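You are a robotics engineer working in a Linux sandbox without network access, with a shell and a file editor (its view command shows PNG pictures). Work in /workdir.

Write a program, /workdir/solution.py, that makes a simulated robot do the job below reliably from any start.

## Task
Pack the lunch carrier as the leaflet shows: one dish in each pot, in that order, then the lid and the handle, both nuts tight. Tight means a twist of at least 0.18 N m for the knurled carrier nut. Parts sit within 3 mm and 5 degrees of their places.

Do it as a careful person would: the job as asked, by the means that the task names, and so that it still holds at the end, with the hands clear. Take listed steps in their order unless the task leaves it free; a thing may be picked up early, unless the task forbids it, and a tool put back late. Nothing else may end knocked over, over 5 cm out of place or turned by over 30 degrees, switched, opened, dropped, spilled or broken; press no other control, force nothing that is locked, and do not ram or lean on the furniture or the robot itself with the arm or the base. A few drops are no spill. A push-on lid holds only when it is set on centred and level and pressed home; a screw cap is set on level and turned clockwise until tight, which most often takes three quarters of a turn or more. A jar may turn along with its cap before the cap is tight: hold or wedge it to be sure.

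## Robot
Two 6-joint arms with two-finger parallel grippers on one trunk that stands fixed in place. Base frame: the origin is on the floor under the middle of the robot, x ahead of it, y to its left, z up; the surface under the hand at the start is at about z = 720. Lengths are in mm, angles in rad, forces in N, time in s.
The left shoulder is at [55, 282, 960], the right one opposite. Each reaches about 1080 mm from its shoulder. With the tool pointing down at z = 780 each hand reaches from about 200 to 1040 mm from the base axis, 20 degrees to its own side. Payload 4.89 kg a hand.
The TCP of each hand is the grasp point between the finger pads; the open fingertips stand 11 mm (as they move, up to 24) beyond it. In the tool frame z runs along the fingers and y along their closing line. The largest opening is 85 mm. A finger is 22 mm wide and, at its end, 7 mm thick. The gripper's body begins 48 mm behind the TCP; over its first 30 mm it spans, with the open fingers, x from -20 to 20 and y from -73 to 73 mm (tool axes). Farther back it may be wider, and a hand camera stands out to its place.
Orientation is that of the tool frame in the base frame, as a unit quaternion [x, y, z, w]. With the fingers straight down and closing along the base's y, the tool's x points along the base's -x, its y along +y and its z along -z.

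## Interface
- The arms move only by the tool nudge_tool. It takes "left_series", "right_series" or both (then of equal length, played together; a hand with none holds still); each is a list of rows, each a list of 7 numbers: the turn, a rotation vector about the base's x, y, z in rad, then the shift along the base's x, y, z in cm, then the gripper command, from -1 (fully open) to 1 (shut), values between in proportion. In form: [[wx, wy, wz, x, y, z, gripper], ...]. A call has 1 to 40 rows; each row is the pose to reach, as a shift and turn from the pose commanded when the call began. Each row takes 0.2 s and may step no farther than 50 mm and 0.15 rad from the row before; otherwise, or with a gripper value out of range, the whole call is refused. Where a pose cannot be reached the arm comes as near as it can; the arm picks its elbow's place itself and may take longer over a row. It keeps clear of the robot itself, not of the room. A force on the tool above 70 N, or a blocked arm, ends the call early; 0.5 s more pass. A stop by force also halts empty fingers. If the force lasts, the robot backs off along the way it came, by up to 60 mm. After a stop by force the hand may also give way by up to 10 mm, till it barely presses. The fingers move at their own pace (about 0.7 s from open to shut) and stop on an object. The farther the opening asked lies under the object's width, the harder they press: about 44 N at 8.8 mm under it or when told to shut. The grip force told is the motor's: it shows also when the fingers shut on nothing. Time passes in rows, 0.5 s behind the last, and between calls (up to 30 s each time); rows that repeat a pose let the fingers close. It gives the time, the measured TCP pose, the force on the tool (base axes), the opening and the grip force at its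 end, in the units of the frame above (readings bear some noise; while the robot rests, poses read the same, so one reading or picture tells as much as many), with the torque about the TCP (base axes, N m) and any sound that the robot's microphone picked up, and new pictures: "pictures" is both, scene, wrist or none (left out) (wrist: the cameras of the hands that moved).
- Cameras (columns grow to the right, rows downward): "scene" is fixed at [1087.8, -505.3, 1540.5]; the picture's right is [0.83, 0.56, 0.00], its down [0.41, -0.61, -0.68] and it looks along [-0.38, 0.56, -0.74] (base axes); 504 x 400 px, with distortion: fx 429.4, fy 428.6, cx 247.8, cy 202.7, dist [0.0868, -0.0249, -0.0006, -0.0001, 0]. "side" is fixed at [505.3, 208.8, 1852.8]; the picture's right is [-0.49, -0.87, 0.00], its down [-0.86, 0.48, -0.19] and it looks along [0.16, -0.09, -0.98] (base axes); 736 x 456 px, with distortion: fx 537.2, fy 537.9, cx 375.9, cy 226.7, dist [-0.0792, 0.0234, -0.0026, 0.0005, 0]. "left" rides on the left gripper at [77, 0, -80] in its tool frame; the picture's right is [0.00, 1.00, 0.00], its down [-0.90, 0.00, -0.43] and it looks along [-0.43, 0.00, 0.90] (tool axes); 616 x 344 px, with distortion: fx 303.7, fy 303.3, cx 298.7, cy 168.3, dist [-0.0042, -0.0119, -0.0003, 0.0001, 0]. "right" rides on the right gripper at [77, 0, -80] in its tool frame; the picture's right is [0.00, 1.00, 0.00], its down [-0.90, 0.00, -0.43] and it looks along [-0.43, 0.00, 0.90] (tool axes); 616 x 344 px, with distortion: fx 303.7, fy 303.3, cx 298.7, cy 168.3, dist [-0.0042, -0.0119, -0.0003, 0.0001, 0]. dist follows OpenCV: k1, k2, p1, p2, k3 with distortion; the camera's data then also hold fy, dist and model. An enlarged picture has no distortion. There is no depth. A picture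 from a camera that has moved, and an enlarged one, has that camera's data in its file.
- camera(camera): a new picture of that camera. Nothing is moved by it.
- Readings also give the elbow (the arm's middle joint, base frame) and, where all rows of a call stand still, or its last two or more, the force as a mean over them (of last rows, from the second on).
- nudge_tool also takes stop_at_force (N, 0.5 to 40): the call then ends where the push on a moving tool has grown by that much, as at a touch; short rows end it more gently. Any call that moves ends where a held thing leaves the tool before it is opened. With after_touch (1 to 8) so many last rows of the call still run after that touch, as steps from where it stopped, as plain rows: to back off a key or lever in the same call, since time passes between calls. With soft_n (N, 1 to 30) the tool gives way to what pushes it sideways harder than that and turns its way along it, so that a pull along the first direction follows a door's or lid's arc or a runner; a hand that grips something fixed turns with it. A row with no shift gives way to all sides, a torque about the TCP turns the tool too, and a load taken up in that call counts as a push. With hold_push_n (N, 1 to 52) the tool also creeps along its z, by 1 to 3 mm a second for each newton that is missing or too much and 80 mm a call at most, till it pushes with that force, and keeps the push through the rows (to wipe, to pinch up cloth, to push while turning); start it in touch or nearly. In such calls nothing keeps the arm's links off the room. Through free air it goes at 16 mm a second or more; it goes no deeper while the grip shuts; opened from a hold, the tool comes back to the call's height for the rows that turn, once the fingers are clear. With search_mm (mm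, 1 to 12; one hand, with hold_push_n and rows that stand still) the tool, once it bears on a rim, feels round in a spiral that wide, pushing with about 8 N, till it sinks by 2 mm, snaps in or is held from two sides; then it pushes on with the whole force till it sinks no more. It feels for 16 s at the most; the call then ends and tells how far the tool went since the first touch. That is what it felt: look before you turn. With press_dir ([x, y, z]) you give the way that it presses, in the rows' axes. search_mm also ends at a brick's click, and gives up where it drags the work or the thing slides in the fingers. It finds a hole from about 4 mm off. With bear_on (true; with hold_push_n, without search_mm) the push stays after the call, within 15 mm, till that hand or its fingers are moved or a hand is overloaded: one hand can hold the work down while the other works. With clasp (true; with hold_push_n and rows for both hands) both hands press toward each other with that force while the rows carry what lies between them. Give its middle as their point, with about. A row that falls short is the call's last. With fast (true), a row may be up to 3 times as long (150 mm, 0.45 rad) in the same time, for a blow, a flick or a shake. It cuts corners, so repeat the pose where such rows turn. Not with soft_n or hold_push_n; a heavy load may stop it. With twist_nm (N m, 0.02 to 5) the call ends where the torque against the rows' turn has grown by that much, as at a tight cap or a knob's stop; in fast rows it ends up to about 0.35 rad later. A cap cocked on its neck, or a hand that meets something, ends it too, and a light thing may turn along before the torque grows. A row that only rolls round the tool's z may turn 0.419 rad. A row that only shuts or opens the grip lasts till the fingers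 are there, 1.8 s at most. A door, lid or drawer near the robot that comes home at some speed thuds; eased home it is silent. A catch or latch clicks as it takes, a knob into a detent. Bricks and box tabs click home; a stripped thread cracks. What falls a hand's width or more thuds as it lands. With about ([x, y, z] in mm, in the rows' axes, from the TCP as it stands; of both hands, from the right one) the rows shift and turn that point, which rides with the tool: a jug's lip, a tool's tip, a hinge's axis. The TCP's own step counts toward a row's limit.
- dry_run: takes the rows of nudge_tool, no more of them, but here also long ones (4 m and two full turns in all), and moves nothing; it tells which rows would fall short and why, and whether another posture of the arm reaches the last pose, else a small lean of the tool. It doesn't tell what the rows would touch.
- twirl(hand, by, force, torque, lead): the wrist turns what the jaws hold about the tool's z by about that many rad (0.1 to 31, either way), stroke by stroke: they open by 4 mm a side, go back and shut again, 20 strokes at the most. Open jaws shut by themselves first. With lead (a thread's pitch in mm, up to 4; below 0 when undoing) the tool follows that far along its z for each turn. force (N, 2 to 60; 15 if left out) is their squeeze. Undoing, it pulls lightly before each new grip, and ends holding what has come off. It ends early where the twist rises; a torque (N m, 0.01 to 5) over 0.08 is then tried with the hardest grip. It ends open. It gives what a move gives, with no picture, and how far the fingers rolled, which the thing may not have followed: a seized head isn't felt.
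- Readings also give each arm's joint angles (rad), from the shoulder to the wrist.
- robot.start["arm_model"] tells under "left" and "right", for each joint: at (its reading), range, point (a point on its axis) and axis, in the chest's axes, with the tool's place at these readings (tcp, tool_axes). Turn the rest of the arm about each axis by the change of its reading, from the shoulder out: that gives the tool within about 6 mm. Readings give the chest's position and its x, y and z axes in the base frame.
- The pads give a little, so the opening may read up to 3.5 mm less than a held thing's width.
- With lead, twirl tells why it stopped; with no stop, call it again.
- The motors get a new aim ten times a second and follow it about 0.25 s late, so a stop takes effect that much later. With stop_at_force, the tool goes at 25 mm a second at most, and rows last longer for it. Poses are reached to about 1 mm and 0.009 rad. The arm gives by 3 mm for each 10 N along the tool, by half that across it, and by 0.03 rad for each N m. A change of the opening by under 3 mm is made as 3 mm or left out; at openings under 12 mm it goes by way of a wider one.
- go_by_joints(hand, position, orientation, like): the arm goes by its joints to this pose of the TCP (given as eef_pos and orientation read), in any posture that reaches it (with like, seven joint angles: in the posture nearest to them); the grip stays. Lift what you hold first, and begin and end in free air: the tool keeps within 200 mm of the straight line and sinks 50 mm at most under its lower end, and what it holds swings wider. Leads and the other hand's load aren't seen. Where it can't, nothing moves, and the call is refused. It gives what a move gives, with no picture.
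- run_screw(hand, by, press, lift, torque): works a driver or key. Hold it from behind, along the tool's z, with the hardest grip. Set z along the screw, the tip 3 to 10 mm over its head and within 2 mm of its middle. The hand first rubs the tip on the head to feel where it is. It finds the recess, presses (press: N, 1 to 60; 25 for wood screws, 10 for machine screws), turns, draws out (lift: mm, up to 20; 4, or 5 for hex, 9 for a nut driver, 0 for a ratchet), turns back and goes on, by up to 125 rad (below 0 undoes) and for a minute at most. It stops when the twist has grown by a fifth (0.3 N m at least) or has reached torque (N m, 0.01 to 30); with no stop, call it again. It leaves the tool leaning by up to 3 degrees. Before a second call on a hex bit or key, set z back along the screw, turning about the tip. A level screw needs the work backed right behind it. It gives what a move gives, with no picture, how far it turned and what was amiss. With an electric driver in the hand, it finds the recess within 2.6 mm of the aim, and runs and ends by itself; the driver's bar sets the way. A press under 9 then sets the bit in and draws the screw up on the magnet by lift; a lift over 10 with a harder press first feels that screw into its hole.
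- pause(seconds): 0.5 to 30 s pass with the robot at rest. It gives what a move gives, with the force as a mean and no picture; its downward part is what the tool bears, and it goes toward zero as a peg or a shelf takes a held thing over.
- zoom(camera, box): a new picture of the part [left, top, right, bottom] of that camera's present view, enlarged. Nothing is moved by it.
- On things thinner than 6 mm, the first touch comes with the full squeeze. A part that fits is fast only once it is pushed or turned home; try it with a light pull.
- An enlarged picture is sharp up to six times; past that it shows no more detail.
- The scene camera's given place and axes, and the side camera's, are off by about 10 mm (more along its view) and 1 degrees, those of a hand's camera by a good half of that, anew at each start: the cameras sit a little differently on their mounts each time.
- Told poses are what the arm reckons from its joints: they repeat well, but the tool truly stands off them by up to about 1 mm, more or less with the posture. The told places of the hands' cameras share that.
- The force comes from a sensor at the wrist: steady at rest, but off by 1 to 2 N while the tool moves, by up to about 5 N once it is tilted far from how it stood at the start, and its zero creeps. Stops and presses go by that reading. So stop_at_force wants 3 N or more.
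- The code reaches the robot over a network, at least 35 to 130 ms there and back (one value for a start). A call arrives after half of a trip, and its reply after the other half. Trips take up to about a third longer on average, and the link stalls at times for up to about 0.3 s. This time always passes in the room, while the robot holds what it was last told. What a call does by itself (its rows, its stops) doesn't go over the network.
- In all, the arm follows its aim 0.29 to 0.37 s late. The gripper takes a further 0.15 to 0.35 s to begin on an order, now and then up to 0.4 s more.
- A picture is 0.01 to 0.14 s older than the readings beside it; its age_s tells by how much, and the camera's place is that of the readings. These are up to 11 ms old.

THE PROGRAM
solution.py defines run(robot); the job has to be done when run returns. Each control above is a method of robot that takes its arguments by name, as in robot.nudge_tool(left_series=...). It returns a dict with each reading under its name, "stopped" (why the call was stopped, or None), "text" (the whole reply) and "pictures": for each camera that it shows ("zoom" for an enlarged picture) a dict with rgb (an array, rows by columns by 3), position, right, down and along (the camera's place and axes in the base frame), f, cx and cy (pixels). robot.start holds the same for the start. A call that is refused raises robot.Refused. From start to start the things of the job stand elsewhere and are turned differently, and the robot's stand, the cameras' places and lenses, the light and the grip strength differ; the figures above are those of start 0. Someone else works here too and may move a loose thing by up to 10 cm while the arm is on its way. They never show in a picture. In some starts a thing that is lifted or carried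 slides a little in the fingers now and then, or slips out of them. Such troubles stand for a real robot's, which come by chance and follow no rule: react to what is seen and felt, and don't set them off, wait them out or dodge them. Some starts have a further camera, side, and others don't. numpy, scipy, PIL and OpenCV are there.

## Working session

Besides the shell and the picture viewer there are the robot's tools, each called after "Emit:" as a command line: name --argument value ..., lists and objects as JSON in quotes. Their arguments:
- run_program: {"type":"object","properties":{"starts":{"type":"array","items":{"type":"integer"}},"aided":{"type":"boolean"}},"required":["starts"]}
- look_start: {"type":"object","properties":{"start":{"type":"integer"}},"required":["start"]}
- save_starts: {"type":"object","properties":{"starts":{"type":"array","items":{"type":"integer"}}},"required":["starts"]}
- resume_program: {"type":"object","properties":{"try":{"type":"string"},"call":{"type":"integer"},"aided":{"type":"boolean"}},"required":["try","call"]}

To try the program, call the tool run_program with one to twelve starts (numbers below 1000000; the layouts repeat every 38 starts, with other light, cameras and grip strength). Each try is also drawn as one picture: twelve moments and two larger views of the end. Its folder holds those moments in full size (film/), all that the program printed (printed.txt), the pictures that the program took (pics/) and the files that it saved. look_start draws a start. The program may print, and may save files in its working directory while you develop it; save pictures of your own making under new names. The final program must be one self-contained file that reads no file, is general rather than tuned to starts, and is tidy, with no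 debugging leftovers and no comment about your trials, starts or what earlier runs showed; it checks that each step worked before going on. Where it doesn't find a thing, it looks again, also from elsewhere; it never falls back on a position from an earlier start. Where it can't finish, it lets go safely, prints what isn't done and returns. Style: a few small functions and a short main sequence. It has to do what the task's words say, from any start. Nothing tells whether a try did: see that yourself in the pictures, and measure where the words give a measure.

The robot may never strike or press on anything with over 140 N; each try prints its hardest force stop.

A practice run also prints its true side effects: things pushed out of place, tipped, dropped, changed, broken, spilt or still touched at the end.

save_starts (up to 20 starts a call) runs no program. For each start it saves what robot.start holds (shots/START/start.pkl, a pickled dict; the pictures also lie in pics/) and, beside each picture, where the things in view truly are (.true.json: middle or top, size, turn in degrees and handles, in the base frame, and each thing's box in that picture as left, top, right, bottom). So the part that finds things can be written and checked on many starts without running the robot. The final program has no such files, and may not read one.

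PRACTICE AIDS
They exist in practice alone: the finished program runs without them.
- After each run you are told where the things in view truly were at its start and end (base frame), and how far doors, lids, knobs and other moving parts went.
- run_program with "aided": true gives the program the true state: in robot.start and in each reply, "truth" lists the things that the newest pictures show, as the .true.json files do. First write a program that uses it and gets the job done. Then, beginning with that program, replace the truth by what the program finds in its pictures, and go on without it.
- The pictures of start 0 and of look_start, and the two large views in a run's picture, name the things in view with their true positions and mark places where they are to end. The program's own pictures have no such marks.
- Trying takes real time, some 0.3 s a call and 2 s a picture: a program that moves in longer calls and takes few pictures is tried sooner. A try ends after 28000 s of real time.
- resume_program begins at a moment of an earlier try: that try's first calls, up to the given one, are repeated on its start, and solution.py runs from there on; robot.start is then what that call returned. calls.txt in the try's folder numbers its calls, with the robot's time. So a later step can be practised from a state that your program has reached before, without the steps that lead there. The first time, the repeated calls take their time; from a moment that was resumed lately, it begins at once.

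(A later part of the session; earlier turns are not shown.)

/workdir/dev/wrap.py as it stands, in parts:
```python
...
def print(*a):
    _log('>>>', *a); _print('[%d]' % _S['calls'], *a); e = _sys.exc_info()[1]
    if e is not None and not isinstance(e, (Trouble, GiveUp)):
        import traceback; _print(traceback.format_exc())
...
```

Emit:
run_program --starts '[1001,1004,1007,1010,1013,1016,1019,1022,1025,1028,1031,1034]'

```text
start 1001: the program ran to its end; ended at 1929 s after 1104 calls; force stops 0; side effects: none; picture: runs/057_start1001/film.png
truly, at the start (base frame, mm): lunch carrier frame middle [790.0, -76.0, 816.0], turned -90.0 degrees; carrier pot middle [870.0, 212.0, 749.0], turned 175.0 degrees; thick corn cake middle [782.0, -449.0, 744.0], turned -163.0 degrees; carrier pot middle [640.0, 152.0, 749.0], turned -124.0 degrees; pork patty middle [605.0, -382.0, 741.0], turned -175.0 degrees; carrier pot middle [838.0, 374.0, 747.0], turned 179.0 degrees; green sauce tub middle [796.0, -217.0, 741.0], turned 20.0 degrees; carrier pot middle [619.0, 354.0, 749.0], turned 44.0 degrees; little caramel flan middle [771.0, -340.0, 744.0], turned -77.0 degrees; carrier lid middle [669.0, -241.0, 744.0], turned -90.0 degrees; carrier handle middle [649.0, -41.0, 760.0], turned -77.0 degrees; knurled carrier nut middle [923.0, 10.0, 728.0], turned -36.0 degrees; knurled carrier nut middle [871.0, -301.0, 738.0], turned 142.0 degrees; green serving mat middle [741.0, -421.0, 732.0], turned -90.0 degrees; lunch board middle [740.0, -76.0, 725.0], turned -90.0 degrees
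truly, at the end (base frame, mm): lunch carrier frame middle [790.0, -77.0, 816.0], turned -90.0 degrees; carrier pot middle [789.0, -78.0, 788.0], turned 90.0 degrees; thick corn cake middle [790.0, -79.0, 752.0], turned 166.0 degrees; carrier pot middle [789.0, -78.0, 755.0], turned 89.0 degrees; pork patty middle [788.0, -79.0, 786.0], turned 156.0 degrees; carrier pot middle [789.0, -78.0, 822.0], turned 89.0 degrees; green sauce tub middle [789.0, -79.0, 820.0], turned -56.0 degrees; carrier pot middle [789.0, -78.0, 856.0], turned -91.0 degrees; little caramel flan middle [789.0, -78.0, 853.0], turned -77.0 degrees; carrier lid middle [789.0, -77.0, 885.0], turned -91.0 degrees; carrier handle middle [789.0, -77.0, 910.0], turned -90.0 degrees; knurled carrier nut middle [790.0, -9.0, 891.0], turned 136.0 degrees; knurled carrier nut middle [789.0, -145.0, 891.0], turned -68.0 degrees
The carrier is packed, and the nuts are tight at 0.39 and 0.41 N m.

start 1004: the program ran to its end; ended at 2099 s after 1137 calls; force stops 0; side effects: none; picture: runs/057_start1004/film.png
truly, at the start (base frame, mm): lunch carrier frame middle [806.0, 151.0, 816.0], turned -88.0 degrees; carrier pot middle [822.0, 326.0, 749.0], turned -88.0 degrees; thick corn cake middle [785.0, -299.0, 738.0], turned -144.0 degrees; carrier pot middle [678.0, 321.0, 749.0], turned -88.0 degrees; pork patty middle [698.0, -156.0, 745.0], turned 170.0 degrees; carrier pot middle [846.0, 575.0, 749.0], turned 103.0 degrees; green sauce tub middle [665.0, -305.0, 738.0], turned -15.0 degrees; carrier pot middle [679.0, 485.0, 749.0], turned -164.0 degrees; little caramel flan middle [613.0, -220.0, 737.0], turned -152.0 degrees; carrier lid middle [686.0, -51.0, 744.0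], turned -1.0 degrees; carrier handle middle [671.0, 146.0, 760.0], turned -88.0 degrees; knurled carrier nut middle [880.0, -87.0, 738.0], turned -64.0 degrees; knurled carrier nut middle [877.0, 39.0, 738.0], turned 117.0 degrees; green serving mat middle [768.0, -196.0, 732.0], turned -88.0 degrees; lunch board middle [756.0, 149.0, 725.0], turned -88.0 degrees
truly, at the end (base frame, mm): lunch carrier frame middle [804.0, 152.0, 816.0], turned -89.0 degrees; carrier pot middle [805.0, 152.0, 755.0], turned -89.0 degrees; thick corn cake middle [803.0, 151.0, 752.0], turned 11.0 degrees; carrier pot middle [804.0, 152.0, 788.0], turned -89.0 degrees; pork patty middle [805.0, 151.0, 786.0], turned -162.0 degrees; carrier pot middle [804.0, 152.0, 856.0], turned 91.0 degrees; green sauce tub middle [803.0, 151.0, 820.0], turned 74.0 degrees; carrier pot middle [804.0, 151.0, 822.0], turned 91.0 degrees; little caramel flan middle [804.0, 151.0, 853.0], turned 73.0 degrees; carrier lid middle [805.0, 153.0, 885.0], turned -89.0 degrees; carrier handle middle [804.0, 153.0, 910.0], turned -89.0 degrees; knurled carrier nut middle [805.0, 84.0, 891.0], turned -153.0 degrees; knurled carrier nut middle [802.0, 220.0, 891.0], turned 18.0 degrees
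Trying again: the fingers got no hold on the corn cake.
The carrier is packed, and the nuts are tight at 0.42 and 0.33 N m.

start 1007: the program ran to its end; ended at 2036 s after 1166 calls; force stops 0; side effects: none; picture: runs/057_start1007/film.png
truly, at the start (base frame, mm): lunch carrier frame middle [903.0, -16.0, 816.0], turned -89.0 degrees; carrier pot middle [921.0, 159.0, 749.0], turned -89.0 degrees; thick corn cake middle [734.0, -320.0, 741.0], turned -69.0 degrees; carrier pot middle [777.0, 156.0, 749.0], turned -89.0 degrees; pork patty middle [731.0, -438.0, 741.0], turned 35.0 degrees; carrier pot middle [967.0, 384.0, 749.0], turned 47.0 degrees; green sauce tub middle [869.0, -325.0, 745.0], turned -172.0 degrees; carrier pot middle [765.0, 373.0, 749.0], turned -92.0 degrees; little caramel flan middle [875.0, -444.0, 744.0], turned -46.0 degrees; carrier lid middle [784.0, -184.0, 744.0], turned -89.0 degrees; carrier handle middle [768.0, -19.0, 760.0], turned -89.0 degrees; knurled carrier nut middle [935.0, -140.0, 738.0], turned 81.0 degrees; knurled carrier nut middle [931.0, -189.0, 738.0], turned 54.0 degrees; green serving mat middle [860.0, -362.0, 732.0], turned -89.0 degrees
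truly, at the end (base frame, mm): lunch carrier frame middle [903.0, -16.0, 816.0], turned -89.0 degrees; carrier pot middle [903.0, -16.0, 754.0], turned -90.0 degrees; thick corn cake middle [903.0, -15.0, 751.0], turned -19.0 degrees; carrier pot middle [904.0, -15.0, 788.0], turned -90.0 degrees; pork patty middle [903.0, -15.0, 786.0], turned 80.0 degrees; carrier pot middle [903.0, -16.0, 822.0], turned -90.0 degrees; green sauce tub middle [903.0, -16.0, 820.0], turned 160.0 degrees; carrier pot middle [903.0, -16.0, 856.0], turned 90.0 degrees; little caramel flan middle [904.0, -16.0, 853.0], turned -30.0 degrees; carrier lid middle [903.0, -16.0, 885.0], turned -90.0 degrees; carrier handle middle [903.0, -16.0, 910.0], turned -90.0 degrees; knurled carrier nut middle [902.0, 52.0, 891.0], turned -158.0 degrees; knurled carrier nut middle [904.0, -84.0, 891.0], turned -111.0 degrees
Trying again: the fingers got no hold on the sauce tub.
The carrier is packed, and the nuts are tight at 0.34 and 0.37 N m.

start 1010: the program ran to its end; ended at 2173 s after 1188 calls; force stops 0; side effects: none; picture: runs/057_start1010/film.png
truly, at the start (base frame, mm): lunch carrier frame middle [791.0, 63.0, 816.0], turned -90.0 degrees; carrier pot middle [833.0, 254.0, 749.0], turned 54.0 degrees; thick corn cake middle [810.0, -223.0, 744.0], turned 75.0 degrees; carrier pot middle [668.0, 237.0, 749.0], turned -90.0 degrees; pork patty middle [752.0, -326.0, 745.0], turned -89.0 degrees; carrier pot middle [866.0, 474.0, 749.0], turned -128.0 degrees; green sauce tub middle [630.0, -194.0, 743.0], turned -178.0 degrees; carrier pot middle [647.0, 481.0, 749.0], turned -176.0 degrees; little caramel flan middle [652.0, -347.0, 744.0], turned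 112.0 degrees; carrier lid middle [640.0, -94.0, 744.0], turned 177.0 degrees; carrier handle middle [656.0, 62.0, 760.0], turned -90.0 degrees; knurled carrier nut middle [887.0, -171.0, 738.0], turned -56.0 degrees; knurled carrier nut middle [897.0, -120.0, 730.0], turned -166.0 degrees; green serving mat middle [744.0, -282.0, 732.0], turned -90.0 degrees; lunch board middle [741.0, 63.0, 725.0], turned -90.0 degrees
truly, at the end (base frame, mm): lunch carrier frame middle [791.0, 64.0, 816.0], turned -89.0 degrees; carrier pot middle [791.0, 64.0, 754.0], turned -89.0 degrees; thick corn cake middle [791.0, 65.0, 751.0], turned 84.0 degrees; carrier pot middle [791.0, 65.0, 788.0], turned -89.0 degrees; pork patty middle [791.0, 66.0, 786.0], turned -119.0 degrees; carrier pot middle [790.0, 65.0, 822.0], turned 90.0 degrees; green sauce tub middle [791.0, 65.0, 820.0], turned 91.0 degrees; carrier pot middle [791.0, 64.0, 856.0], turned 90.0 degrees; little caramel flan middle [790.0, 65.0, 853.0], turned 113.0 degrees; carrier lid middle [790.0, 65.0, 885.0], turned 90.0 degrees; carrier handle middle [790.0, 65.0, 910.0], turned -89.0 degrees; knurled carrier nut middle [792.0, -4.0, 891.0], turned 36.0 degrees; knurled carrier nut middle [791.0, 132.0, 891.0], turned 121.0 degrees
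Trying again: the fingers got no hold on the corn cake.
Trying again: the fingers got no hold on the corn cake.
The carrier is packed, and the nuts are tight at 0.35 and 0.40 N m.

start 1013: the program ran to its end; ended at 2030 s after 1206 calls; force stops 0; side effects: none; picture: runs/057_start1013/film.png
truly, at the start (base frame, mm): lunch carrier frame middle [856.0, 61.0, 816.0], turned -90.0 degrees; carrier pot middle [897.0, 220.0, 749.0], turned 3.0 degrees; thick corn cake middle [838.0, -208.0, 744.0], turned -77.0 degrees; carrier pot middle [709.0, 217.0, 749.0], turned 177.0 degrees; pork patty middle [841.0, -325.0, 745.0], turned -103.0 degrees; carrier pot middle [945.0, 422.0, 749.0], turned 164.0 degrees; green sauce tub middle [651.0, -314.0, 737.0], turned -21.0 degrees; carrier pot middle [695.0, 441.0, 749.0], turned -110.0 degrees; little caramel flan middle [844.0, -111.0, 740.0], turned 19.0 degrees; carrier lid middle [735.0, -104.0, 744.0], turned -90.0 degrees; carrier handle middle [721.0, 61.0, 760.0], turned -90.0 degrees; knurled carrier nut middle [912.0, -151.0, 738.0], turned 68.0 degrees; knurled carrier nut middle [915.0, -55.0, 738.0], turned 155.0 degrees; green serving mat middle [808.0, -284.0, 732.0], turned -90.0 degrees; lunch board middle [806.0, 61.0, 725.0], turned -90.0 degrees
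truly, at the end (base frame, mm): lunch carrier frame middle [858.0, 61.0, 816.0], turned -90.0 degrees; carrier pot middle [857.0, 62.0, 754.0], turned 90.0 degrees; thick corn cake middle [857.0, 62.0, 751.0], turned -34.0 degrees; carrier pot middle [857.0, 61.0, 788.0], turned -90.0 degrees; pork patty middle [857.0, 62.0, 786.0], turned -21.0 degrees; carrier pot middle [858.0, 61.0, 822.0], turned 89.0 degrees; green sauce tub middle [858.0, 63.0, 820.0], turned -141.0 degrees; carrier pot middle [857.0, 61.0, 856.0], turned 89.0 degrees; little caramel flan middle [857.0, 63.0, 853.0], turned 34.0 degrees; carrier lid middle [857.0, 61.0, 885.0], turned -90.0 degrees; carrier handle middle [857.0, 62.0, 910.0], turned -90.0 degrees; knurled carrier nut middle [858.0, -7.0, 891.0], turned -21.0 degrees; knurled carrier nut middle [858.0, 129.0, 891.0], turned -85.0 degrees
Trying again: the fingers got no hold on the pork patty.
Trying again: the fingers got no hold on the pork patty.
The carrier is packed, and the nuts are tight at 0.37 and 0.33 N m.

start 1016: the program ran to its end; ended at 2092 s after 1133 calls; force stops 0; side effects: none; picture: runs/057_start1016/film.png
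truly, at the start (base frame, mm): lunch carrier frame middle [846.0, -5.0, 816.0], turned -90.0 degrees; carrier pot middle [888.0, 201.0, 749.0], turned 2.0 degrees; thick corn cake middle [895.0, -297.0, 744.0], turned 98.0 degrees; carrier pot middle [723.0, 169.0, 749.0], turned -90.0 degrees; pork patty middle [842.0, -415.0, 745.0], turned 142.0 degrees; carrier pot middle [871.0, 442.0, 748.0], turned -175.0 degrees; green sauce tub middle [834.0, -137.0, 741.0], turned 7.0 degrees; carrier pot middle [722.0, 349.0, 749.0], turned -90.0 degrees; little caramel flan middle [749.0, -450.0, 739.0], turned 119.0 degrees; carrier lid middle [726.0, -171.0, 744.0], turned -90.0 degrees; carrier handle middle [711.0, -6.0, 760.0], turned -90.0 degrees; knurled carrier nut middle [973.0, -202.0, 728.0], turned -109.0 degrees; knurled carrier nut middle [962.0, -256.0, 728.0], turned 34.0 degrees; green serving mat middle [799.0, -350.0, 732.0], turned -90.0 degrees; lunch board middle [796.0, -5.0, 725.0], turned -90.0 degrees
truly, at the end (base frame, mm): lunch carrier frame middle [847.0, -5.0, 816.0], turned -90.0 degrees; carrier pot middle [846.0, -5.0, 754.0], turned -90.0 degrees; thick corn cake middle [847.0, -6.0, 751.0], turned 69.0 degrees; carrier pot middle [846.0, -5.0, 788.0], turned -90.0 degrees; pork patty middle [848.0, -6.0, 786.0], turned -173.0 degrees; carrier pot middle [846.0, -5.0, 856.0], turned 90.0 degrees; green sauce tub middle [846.0, -7.0, 820.0], turned 34.0 degrees; carrier pot middle [847.0, -5.0, 822.0], turned -90.0 degrees; little caramel flan middle [847.0, -5.0, 853.0], turned 161.0 degrees; carrier lid middle [847.0, -5.0, 885.0], turned -90.0 degrees; carrier handle middle [846.0, -4.0, 910.0], turned -90.0 degrees; knurled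 carrier nut middle [846.0, 63.0, 891.0], turned -166.0 degrees; knurled carrier nut middle [848.0, -73.0, 891.0], turned -28.0 degrees
The carrier is packed, and the nuts are tight at 0.31 and 0.31 N m.

start 1019: the program ran to its end; ended at 2414 s after 1347 calls; force stops 0; side effects: none; picture: runs/057_start1019/film.png
truly, at the start (base frame, mm): lunch carrier frame middle [753.0, 41.0, 816.0], turned -92.0 degrees; carrier pot middle [781.0, 216.0, 749.0], turned -92.0 degrees; thick corn cake middle [701.0, -257.0, 744.0], turned 71.0 degrees; carrier pot middle [580.0, 302.0, 749.0], turned -103.0 degrees; pork patty middle [721.0, -345.0, 745.0], turned -146.0 degrees; carrier pot middle [850.0, 438.0, 749.0], turned -27.0 degrees; green sauce tub middle [626.0, -418.0, 741.0], turned -171.0 degrees; carrier pot middle [628.0, 477.0, 749.0], turned -180.0 degrees; little caramel flan middle [557.0, -305.0, 740.0], turned -88.0 degrees; carrier lid middle [625.0, -119.0, 744.0], turned -92.0 degrees; carrier handle middle [618.0, 46.0, 760.0], turned -92.0 degrees; knurled carrier nut middle [812.0, -156.0, 738.0], turned 84.0 degrees; knurled carrier nut middle [788.0, -103.0, 738.0], turned -156.0 degrees; lunch board middle [703.0, 43.0, 725.0], turned -92.0 degrees; green serving mat middle [691.0, -302.0, 732.0], turned -92.0 degrees
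truly, at the end (base frame, mm): lunch carrier frame middle [753.0, 39.0, 816.0], turned -93.0 degrees; carrier pot middle [753.0, 39.0, 754.0], turned -93.0 degrees; thick corn cake middle [752.0, 41.0, 751.0], turned 98.0 degrees; carrier pot middle [752.0, 39.0, 788.0], turned -93.0 degrees; pork patty middle [753.0, 41.0, 786.0], turned -119.0 degrees; carrier pot middle [752.0, 40.0, 822.0], turned 87.0 degrees; green sauce tub middle [751.0, 41.0, 820.0], turned -6.0 degrees; carrier pot middle [753.0, 40.0, 856.0], turned -93.0 degrees; little caramel flan middle [753.0, 41.0, 853.0], turned -91.0 degrees; carrier lid middle [752.0, 40.0, 885.0], turned -93.0 degrees; carrier handle middle [752.0, 39.0, 910.0], turned -93.0 degrees; knurled carrier nut middle [750.0, -29.0, 891.0], turned 53.0 degrees; knurled carrier nut middle [756.0, 107.0, 891.0], turned -66.0 degrees; green serving mat middle [690.0, -301.0, 732.0], turned -92.0 degrees
The carrier is packed, and the nuts are tight at 0.25 and 0.23 N m.

start 1022: the program ran to its end; ended at 2903 s after 1679 calls; force stops 0; side effects: none; picture: runs/057_start1022/film.png
truly, at the start (base frame, mm): lunch carrier frame middle [813.0, 102.0, 816.0], turned -88.0 degrees; carrier pot middle [829.0, 278.0, 749.0], turned -88.0 degrees; thick corn cake middle [823.0, -198.0, 744.0], turned -88.0 degrees; carrier pot middle [654.0, 294.0, 749.0], turned -140.0 degrees; pork patty middle [647.0, -354.0, 738.0], turned 169.0 degrees; carrier pot middle [880.0, 511.0, 749.0], turned -14.0 degrees; green sauce tub middle [616.0, -207.0, 737.0], turned 96.0 degrees; carrier pot middle [670.0, 505.0, 749.0], turned -94.0 degrees; little caramel flan middle [718.0, -210.0, 744.0], turned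 67.0 degrees; carrier lid middle [697.0, -67.0, 744.0], turned -88.0 degrees; carrier handle middle [678.0, 98.0, 760.0], turned -88.0 degrees; knurled carrier nut middle [882.0, -93.0, 738.0], turned 22.0 degrees; knurled carrier nut middle [841.0, -10.0, 738.0], turned 103.0 degrees; green serving mat middle [774.0, -244.0, 732.0], turned -88.0 degrees; lunch board middle [763.0, 101.0, 725.0], turned -88.0 degrees
truly, at the end (base frame, mm): lunch carrier frame middle [813.0, 102.0, 816.0], turned -88.0 degrees; carrier pot middle [814.0, 102.0, 754.0], turned -88.0 degrees; carrier pot middle [814.0, 102.0, 788.0], turned 92.0 degrees; pork patty middle [815.0, 102.0, 786.0], turned 12.0 degrees; carrier pot middle [813.0, 102.0, 822.0], turned -88.0 degrees; green sauce tub middle [814.0, 101.0, 820.0], turned -35.0 degrees; carrier pot middle [814.0, 102.0, 856.0], turned 92.0 degrees; carrier lid middle [813.0, 102.0, 885.0], turned -89.0 degrees; carrier handle middle [812.0, 101.0, 910.0], turned -88.0 degrees; knurled carrier nut middle [815.0, 34.0, 891.0], turned -55.0 degrees; knurled carrier nut middle [811.0, 170.0, 891.0], turned 165.0 degrees
Trying again: the fingers got no hold on the pork patty.
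Trying again: the fingers got no hold on the pork patty.
Trying again: the fingers got no hold on the pork patty.
Trying again: the fingers got no hold on the pork patty.
Trying again: the fingers got no hold on the pork patty.
Trying again: the fingers got no hold on the pork patty.
Trying again: the fingers got no hold on the pork patty.
Trying again: the fingers got no hold on the pork patty.
The carrier is packed, and the nuts are tight at 0.24 and 0.24 N m.

start 1025: the program ran to its end; ended at 2014 s after 1170 calls; force stops 0; side effects: none; picture: runs/057_start1025/film.png
truly, at the start (base frame, mm): lunch carrier frame middle [800.0, 22.0, 816.0], turned -91.0 degrees; carrier pot middle [825.0, 197.0, 749.0], turned -91.0 degrees; thick corn cake middle [796.0, -278.0, 744.0], turned -91.0 degrees; carrier pot middle [681.0, 199.0, 749.0], turned -91.0 degrees; pork patty middle [610.0, -370.0, 741.0], turned 88.0 degrees; carrier pot middle [872.0, 443.0, 749.0], turned 151.0 degrees; green sauce tub middle [636.0, -288.0, 744.0], turned -171.0 degrees; carrier pot middle [676.0, 457.0, 749.0], turned 110.0 degrees; little caramel flan middle [704.0, -396.0, 744.0], turned -8.0 degrees; carrier lid middle [676.0, -141.0, 744.0], turned -91.0 degrees; carrier handle middle [665.0, 24.0, 760.0], turned -91.0 degrees; knurled carrier nut middle [867.0, -113.0, 738.0], turned 58.0 degrees; knurled carrier nut middle [869.0, -167.0, 738.0], turned 159.0 degrees; green serving mat middle [745.0, -322.0, 732.0], turned -91.0 degrees; lunch board middle [750.0, 23.0, 725.0], turned -91.0 degrees
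truly, at the end (base frame, mm): lunch carrier frame middle [800.0, 22.0, 816.0], turned -91.0 degrees; carrier pot middle [800.0, 21.0, 754.0], turned 89.0 degrees; thick corn cake middle [799.0, 23.0, 751.0], turned -62.0 degrees; carrier pot middle [800.0, 22.0, 788.0], turned -91.0 degrees; pork patty middle [799.0, 23.0, 786.0], turned 117.0 degrees; carrier pot middle [800.0, 22.0, 822.0], turned 89.0 degrees; green sauce tub middle [800.0, 23.0, 820.0], turned -142.0 degrees; carrier pot middle [800.0, 23.0, 856.0], turned 89.0 degrees; little caramel flan middle [800.0, 23.0, 853.0], turned -10.0 degrees; carrier lid middle [801.0, 22.0, 885.0], turned -91.0 degrees; carrier handle middle [799.0, 22.0, 910.0], turned -91.0 degrees; knurled carrier nut middle [801.0, 90.0, 891.0], turned -35.0 degrees; knurled carrier nut middle [799.0, -46.0, 891.0], turned 151.0 degrees
The carrier is packed, and the nuts are tight at 0.35 and 0.30 N m.

start 1028: the program ran to its end; ended at 2056 s after 1142 calls; force stops 0; side effects: none; picture: runs/057_start1028/film.png
truly, at the start (base frame, mm): lunch carrier frame middle [855.0, -7.0, 816.0], turned -90.0 degrees; carrier pot middle [877.0, 168.0, 749.0], turned -90.0 degrees; thick corn cake middle [686.0, -326.0, 742.0], turned 7.0 degrees; carrier pot middle [733.0, 168.0, 749.0], turned -90.0 degrees; pork patty middle [864.0, -145.0, 741.0], turned 68.0 degrees; carrier pot middle [937.0, 359.0, 749.0], turned 84.0 degrees; green sauce tub middle [779.0, -330.0, 745.0], turned -179.0 degrees; carrier pot middle [694.0, 426.0, 749.0], turned -26.0 degrees; little caramel flan middle [694.0, -406.0, 743.0], turned 66.0 degrees; carrier lid middle [733.0, -172.0, 744.0], turned -90.0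 degrees; carrier handle middle [720.0, -7.0, 760.0], turned -90.0 degrees; knurled carrier nut middle [975.0, 133.0, 728.0], turned -111.0 degrees; knurled carrier nut middle [904.0, -241.0, 738.0], turned -139.0 degrees; lunch board middle [805.0, -7.0, 725.0], turned -90.0 degrees; green serving mat middle [805.0, -352.0, 732.0], turned -90.0 degrees
truly, at the end (base frame, mm): lunch carrier frame middle [854.0, -7.0, 816.0], turned -92.0 degrees; carrier pot middle [854.0, -7.0, 754.0], turned -93.0 degrees; thick corn cake middle [855.0, -6.0, 751.0], turned 93.0 degrees; carrier pot middle [854.0, -6.0, 788.0], turned 88.0 degrees; pork patty middle [855.0, -6.0, 786.0], turned 66.0 degrees; carrier pot middle [854.0, -7.0, 822.0], turned 88.0 degrees; green sauce tub middle [854.0, -5.0, 820.0], turned -137.0 degrees; carrier pot middle [854.0, -7.0, 856.0], turned -92.0 degrees; little caramel flan middle [855.0, -5.0, 853.0], turned 63.0 degrees; carrier lid middle [854.0, -6.0, 885.0], turned -93.0 degrees; carrier handle middle [853.0, -7.0, 910.0], turned -92.0 degrees; knurled carrier nut middle [857.0, 61.0, 891.0], turned 31.0 degrees; knurled carrier nut middle [852.0, -75.0, 891.0], turned 122.0 degrees
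Trying again: the right arm fell short.
The carrier is packed, and the nuts are tight at 0.45 and 0.41 N m.

start 1031: the program ran to its end; ended at 2947 s after 1657 calls; force stops 0; side effects: none; picture: runs/057_start1031/film.png
truly, at the start (base frame, mm): lunch carrier frame middle [755.0, -7.0, 816.0], turned -90.0 degrees; carrier pot middle [791.0, 151.0, 749.0], turned 8.0 degrees; thick corn cake middle [633.0, -432.0, 744.0], turned 71.0 degrees; carrier pot middle [633.0, 168.0, 749.0], turned -90.0 degrees; pork patty middle [752.0, -305.0, 745.0], turned 103.0 degrees; carrier pot middle [800.0, 440.0, 748.0], turned -38.0 degrees; green sauce tub middle [660.0, -350.0, 745.0], turned 79.0 degrees; carrier pot middle [589.0, 422.0, 749.0], turned -43.0 degrees; little caramel flan middle [548.0, -352.0, 736.0], turned -103.0 degrees; carrier lid middle [633.0, -172.0, 744.0], turned -90.0 degrees; carrier handle middle [584.0, -3.0, 760.0], turned -113.0 degrees; knurled carrier nut middle [818.0, -155.0, 738.0], turned -141.0 degrees; knurled carrier nut middle [867.0, -209.0, 728.0], turned -12.0 degrees; green serving mat middle [705.0, -352.0, 732.0], turned -90.0 degrees; lunch board middle [705.0, -7.0, 725.0], turned -90.0 degrees
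truly, at the end (base frame, mm): lunch carrier frame middle [756.0, -8.0, 816.0], turned -90.0 degrees; carrier pot middle [755.0, -8.0, 754.0], turned -90.0 degrees; carrier pot middle [756.0, -8.0, 788.0], turned -90.0 degrees; pork patty middle [756.0, -8.0, 786.0], turned 137.0 degrees; carrier pot middle [757.0, -7.0, 822.0], turned 90.0 degrees; carrier pot middle [756.0, -7.0, 856.0], turned -91.0 degrees; little caramel flan middle [757.0, -8.0, 853.0], turned -178.0 degrees; carrier lid middle [756.0, -8.0, 885.0], turned -91.0 degrees; carrier handle middle [755.0, -7.0, 910.0], turned 89.0 degrees; knurled carrier nut middle [756.0, 60.0, 891.0], turned -28.0 degrees; knurled carrier nut middle [755.0, -76.0, 891.0], turned 126.0 degrees; green serving mat middle [705.0, -352.0, 732.0], turned -90.0 degrees
Trying again: the fingers got no hold on the pork patty.
Trying again: the fingers got no hold on the pork patty.
Trying again: the fingers got no hold on the pork patty.
Trying again: the fingers got no hold on the pork patty.
Trying again: the fingers got no hold on the flan.
The carrier is packed, and the nuts are tight at 0.24 and 0.25 N m.

start 1034: the program ran to its end; ended at 2199 s after 1282 calls; force stops 0; side effects: none; picture: runs/057_start1034/film.png
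truly, at the start (base frame, mm): lunch carrier frame middle [755.0, 143.0, 816.0], turned -90.0 degrees; carrier pot middle [859.0, 326.0, 748.0], turned -82.0 degrees; thick corn cake middle [812.0, -152.0, 743.0], turned -124.0 degrees; carrier pot middle [633.0, 318.0, 749.0], turned -90.0 degrees; pork patty middle [702.0, -209.0, 745.0], turned -22.0 degrees; carrier pot middle [830.0, 526.0, 749.0], turned -44.0 degrees; green sauce tub middle [608.0, -277.0, 745.0], turned 43.0 degrees; carrier pot middle [638.0, 591.0, 748.0], turned 0.0 degrees; little caramel flan middle [566.0, -174.0, 740.0], turned 168.0 degrees; carrier lid middle [633.0, -22.0, 744.0], turned -90.0 degrees; carrier handle middle [620.0, 143.0, 760.0], turned -90.0 degrees; knurled carrier nut middle [791.0, -10.0, 738.0], turned -133.0 degrees; knurled carrier nut middle [866.0, -77.0, 728.0], turned -67.0 degrees; lunch board middle [705.0, 143.0, 725.0], turned -90.0 degrees; green serving mat middle [705.0, -202.0, 732.0], turned -90.0 degrees
truly, at the end (base frame, mm): lunch carrier frame middle [756.0, 144.0, 816.0], turned -90.0 degrees; carrier pot middle [755.0, 144.0, 754.0], turned -89.0 degrees; thick corn cake middle [755.0, 144.0, 751.0], turned -49.0 degrees; carrier pot middle [755.0, 144.0, 788.0], turned -90.0 degrees; pork patty middle [754.0, 145.0, 786.0], turned 22.0 degrees; carrier pot middle [755.0, 144.0, 822.0], turned -90.0 degrees; green sauce tub middle [755.0, 146.0, 820.0], turned 89.0 degrees; carrier pot middle [755.0, 145.0, 856.0], turned -90.0 degrees; little caramel flan middle [755.0, 145.0, 853.0], turned -161.0 degrees; carrier lid middle [755.0, 145.0, 885.0], turned -90.0 degrees; carrier handle middle [754.0, 144.0, 910.0], turned -90.0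 degrees; knurled carrier nut middle [756.0, 212.0, 891.0], turned 130.0 degrees; knurled carrier nut middle [756.0, 76.0, 891.0], turned 53.0 degrees; green serving mat middle [705.0, -202.0, 732.0], turned -90.0 degrees
Trying again: the pot has shifted.
Trying again: the pot was not where it had been.
Trying again: the fingers got no hold on the corn cake.
Trying again: the fingers got no hold on the corn cake.
The carrier is packed, and the nuts are tight at 0.43 and 0.33 N m.
```

```bash
cd /workdir; cmp solution.py dev/final_057.py && cmp solution.py runs/057_start1001/solution.py && echo "solution.py is the file that ran"; ls runs/057_start1022 runs/057_start1022/film; ls runs/057_start1022/pics | head -4; ls runs/057_start1022/pics | wc -l; ls runs/057_start1031/pics | wc -l; for d in runs/057_*; do echo "$d $(stat -c %y $d/printed.txt | cut -c12-19)"; done
```

```text
solution.py is the file that ran
runs/057_start1022:
calls.txt
film
film.png
pics
printed.txt
solution.py

runs/057_start1022/film:
00_0s.png
01_85s.png
02_141s.png
03_282s.png
04_545s.png
05_748s.png
06_1020s.png
07_1256s.png
08_1724s.png
09_2351s.png
10_2606s.png
11_2903s.png
000_left.json
000_left.png
000_right.json
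000_right.png
506
472
runs/057_start1001 06:33:28
runs/057_start1004 06:46:47
runs/057_start1007 06:39:19
runs/057_start1010 06:45:20
runs/057_start1013 06:40:49
runs/057_start1016 06:41:24
runs/057_start1019 07:36:57
runs/057_start1022 07:44:44
runs/057_start1025 06:41:43
runs/057_start1028 06:46:47
runs/057_start1031 07:58:35
runs/057_start1034 06:40:01
```

View /workdir/runs/057_start1022/film.png

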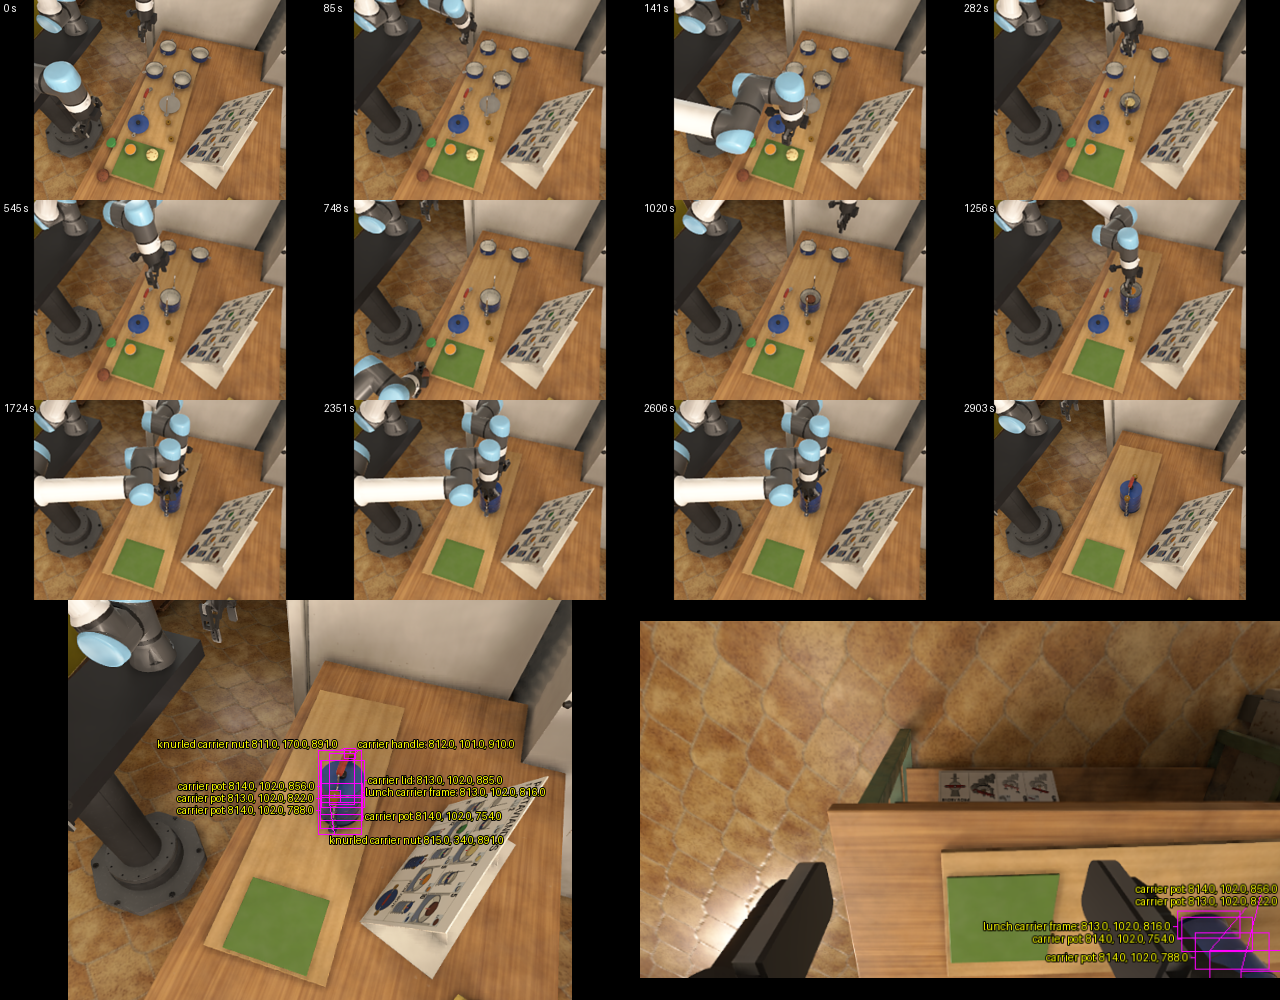

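View /workdir/runs/057_start1031/film.png

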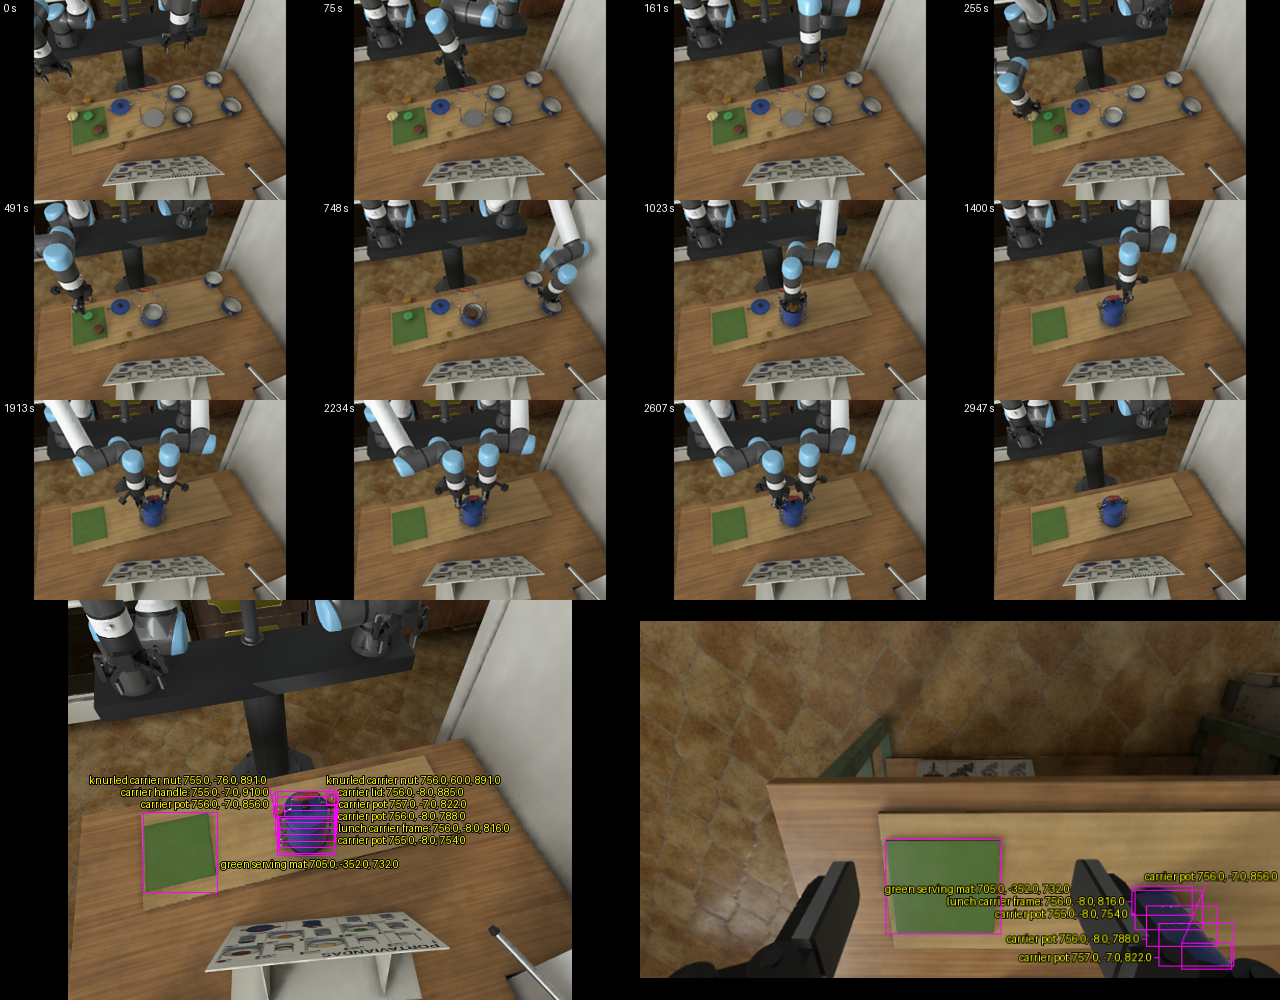

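```bash
cd /workdir; cat > dev/t95.py <<'E'
import cv2,glob,numpy as np,sys,json
for run,out in (('057_start1022','o95a.png'),('057_start1031','o95b.png')):
    fs=sorted(glob.glob(f'runs/{run}/pics/*zoom*.png'))
    keep=[]
    for f in fs[35:]:
        im=cv2.imread(f); t=cv2.resize(im,(112,63),interpolation=cv2.INTER_AREA)
        cv2.putText(t,f.split('/')[-1].split('_')[0],(1,10),0,0.35,(255,255,255),1); keep.append(t)
    keep=keep[:196]; keep+=[np.zeros_like(keep[0])]*(-len(keep)%14)
    cv2.imwrite(out,np.vstack([np.hstack(keep[i:i+14]) for i in range(0,len(keep),14)])); print(run,len(fs))
E
python dev/t95.py; cmp solution.py runs/057_start1031/solution.py && echo unchanged
```

```text
057_start1022 249
057_start1031 232
unchanged
```

View /workdir/o95a.png

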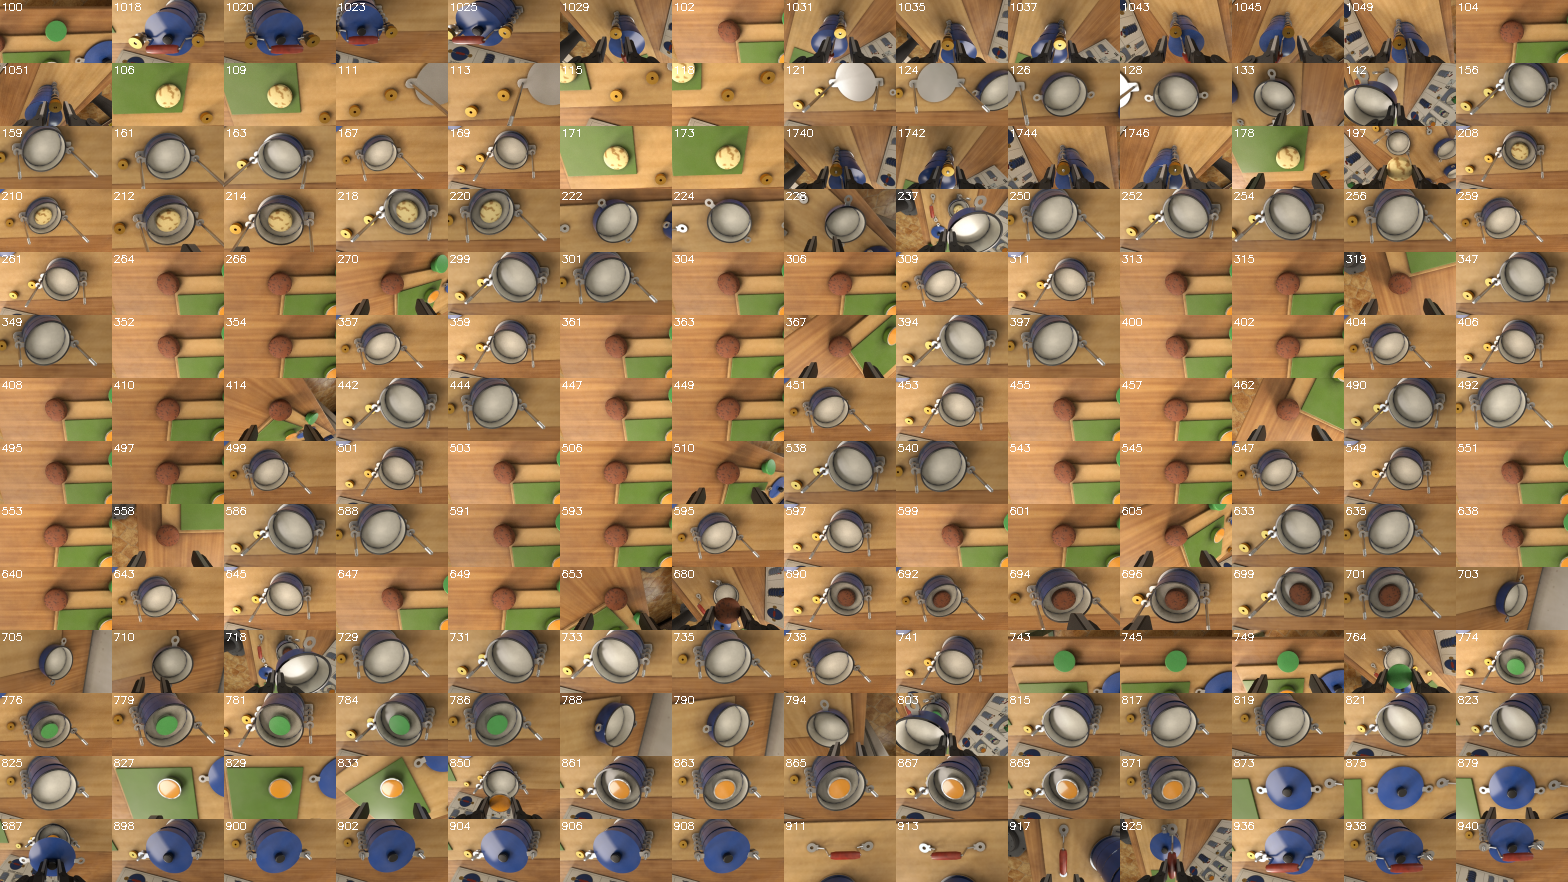

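View /workdir/o95b.png

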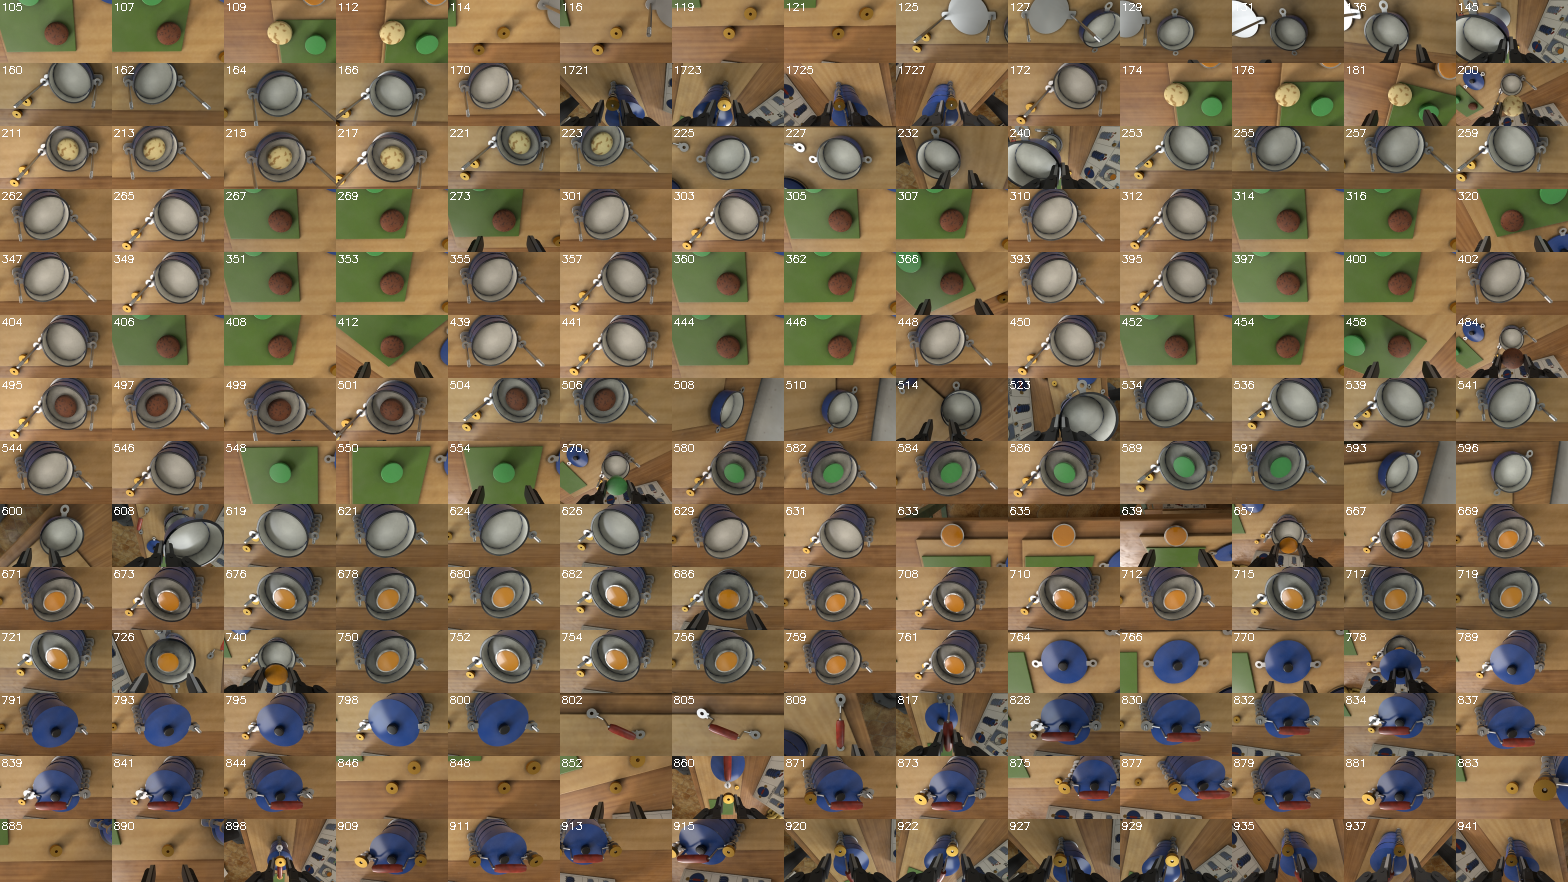

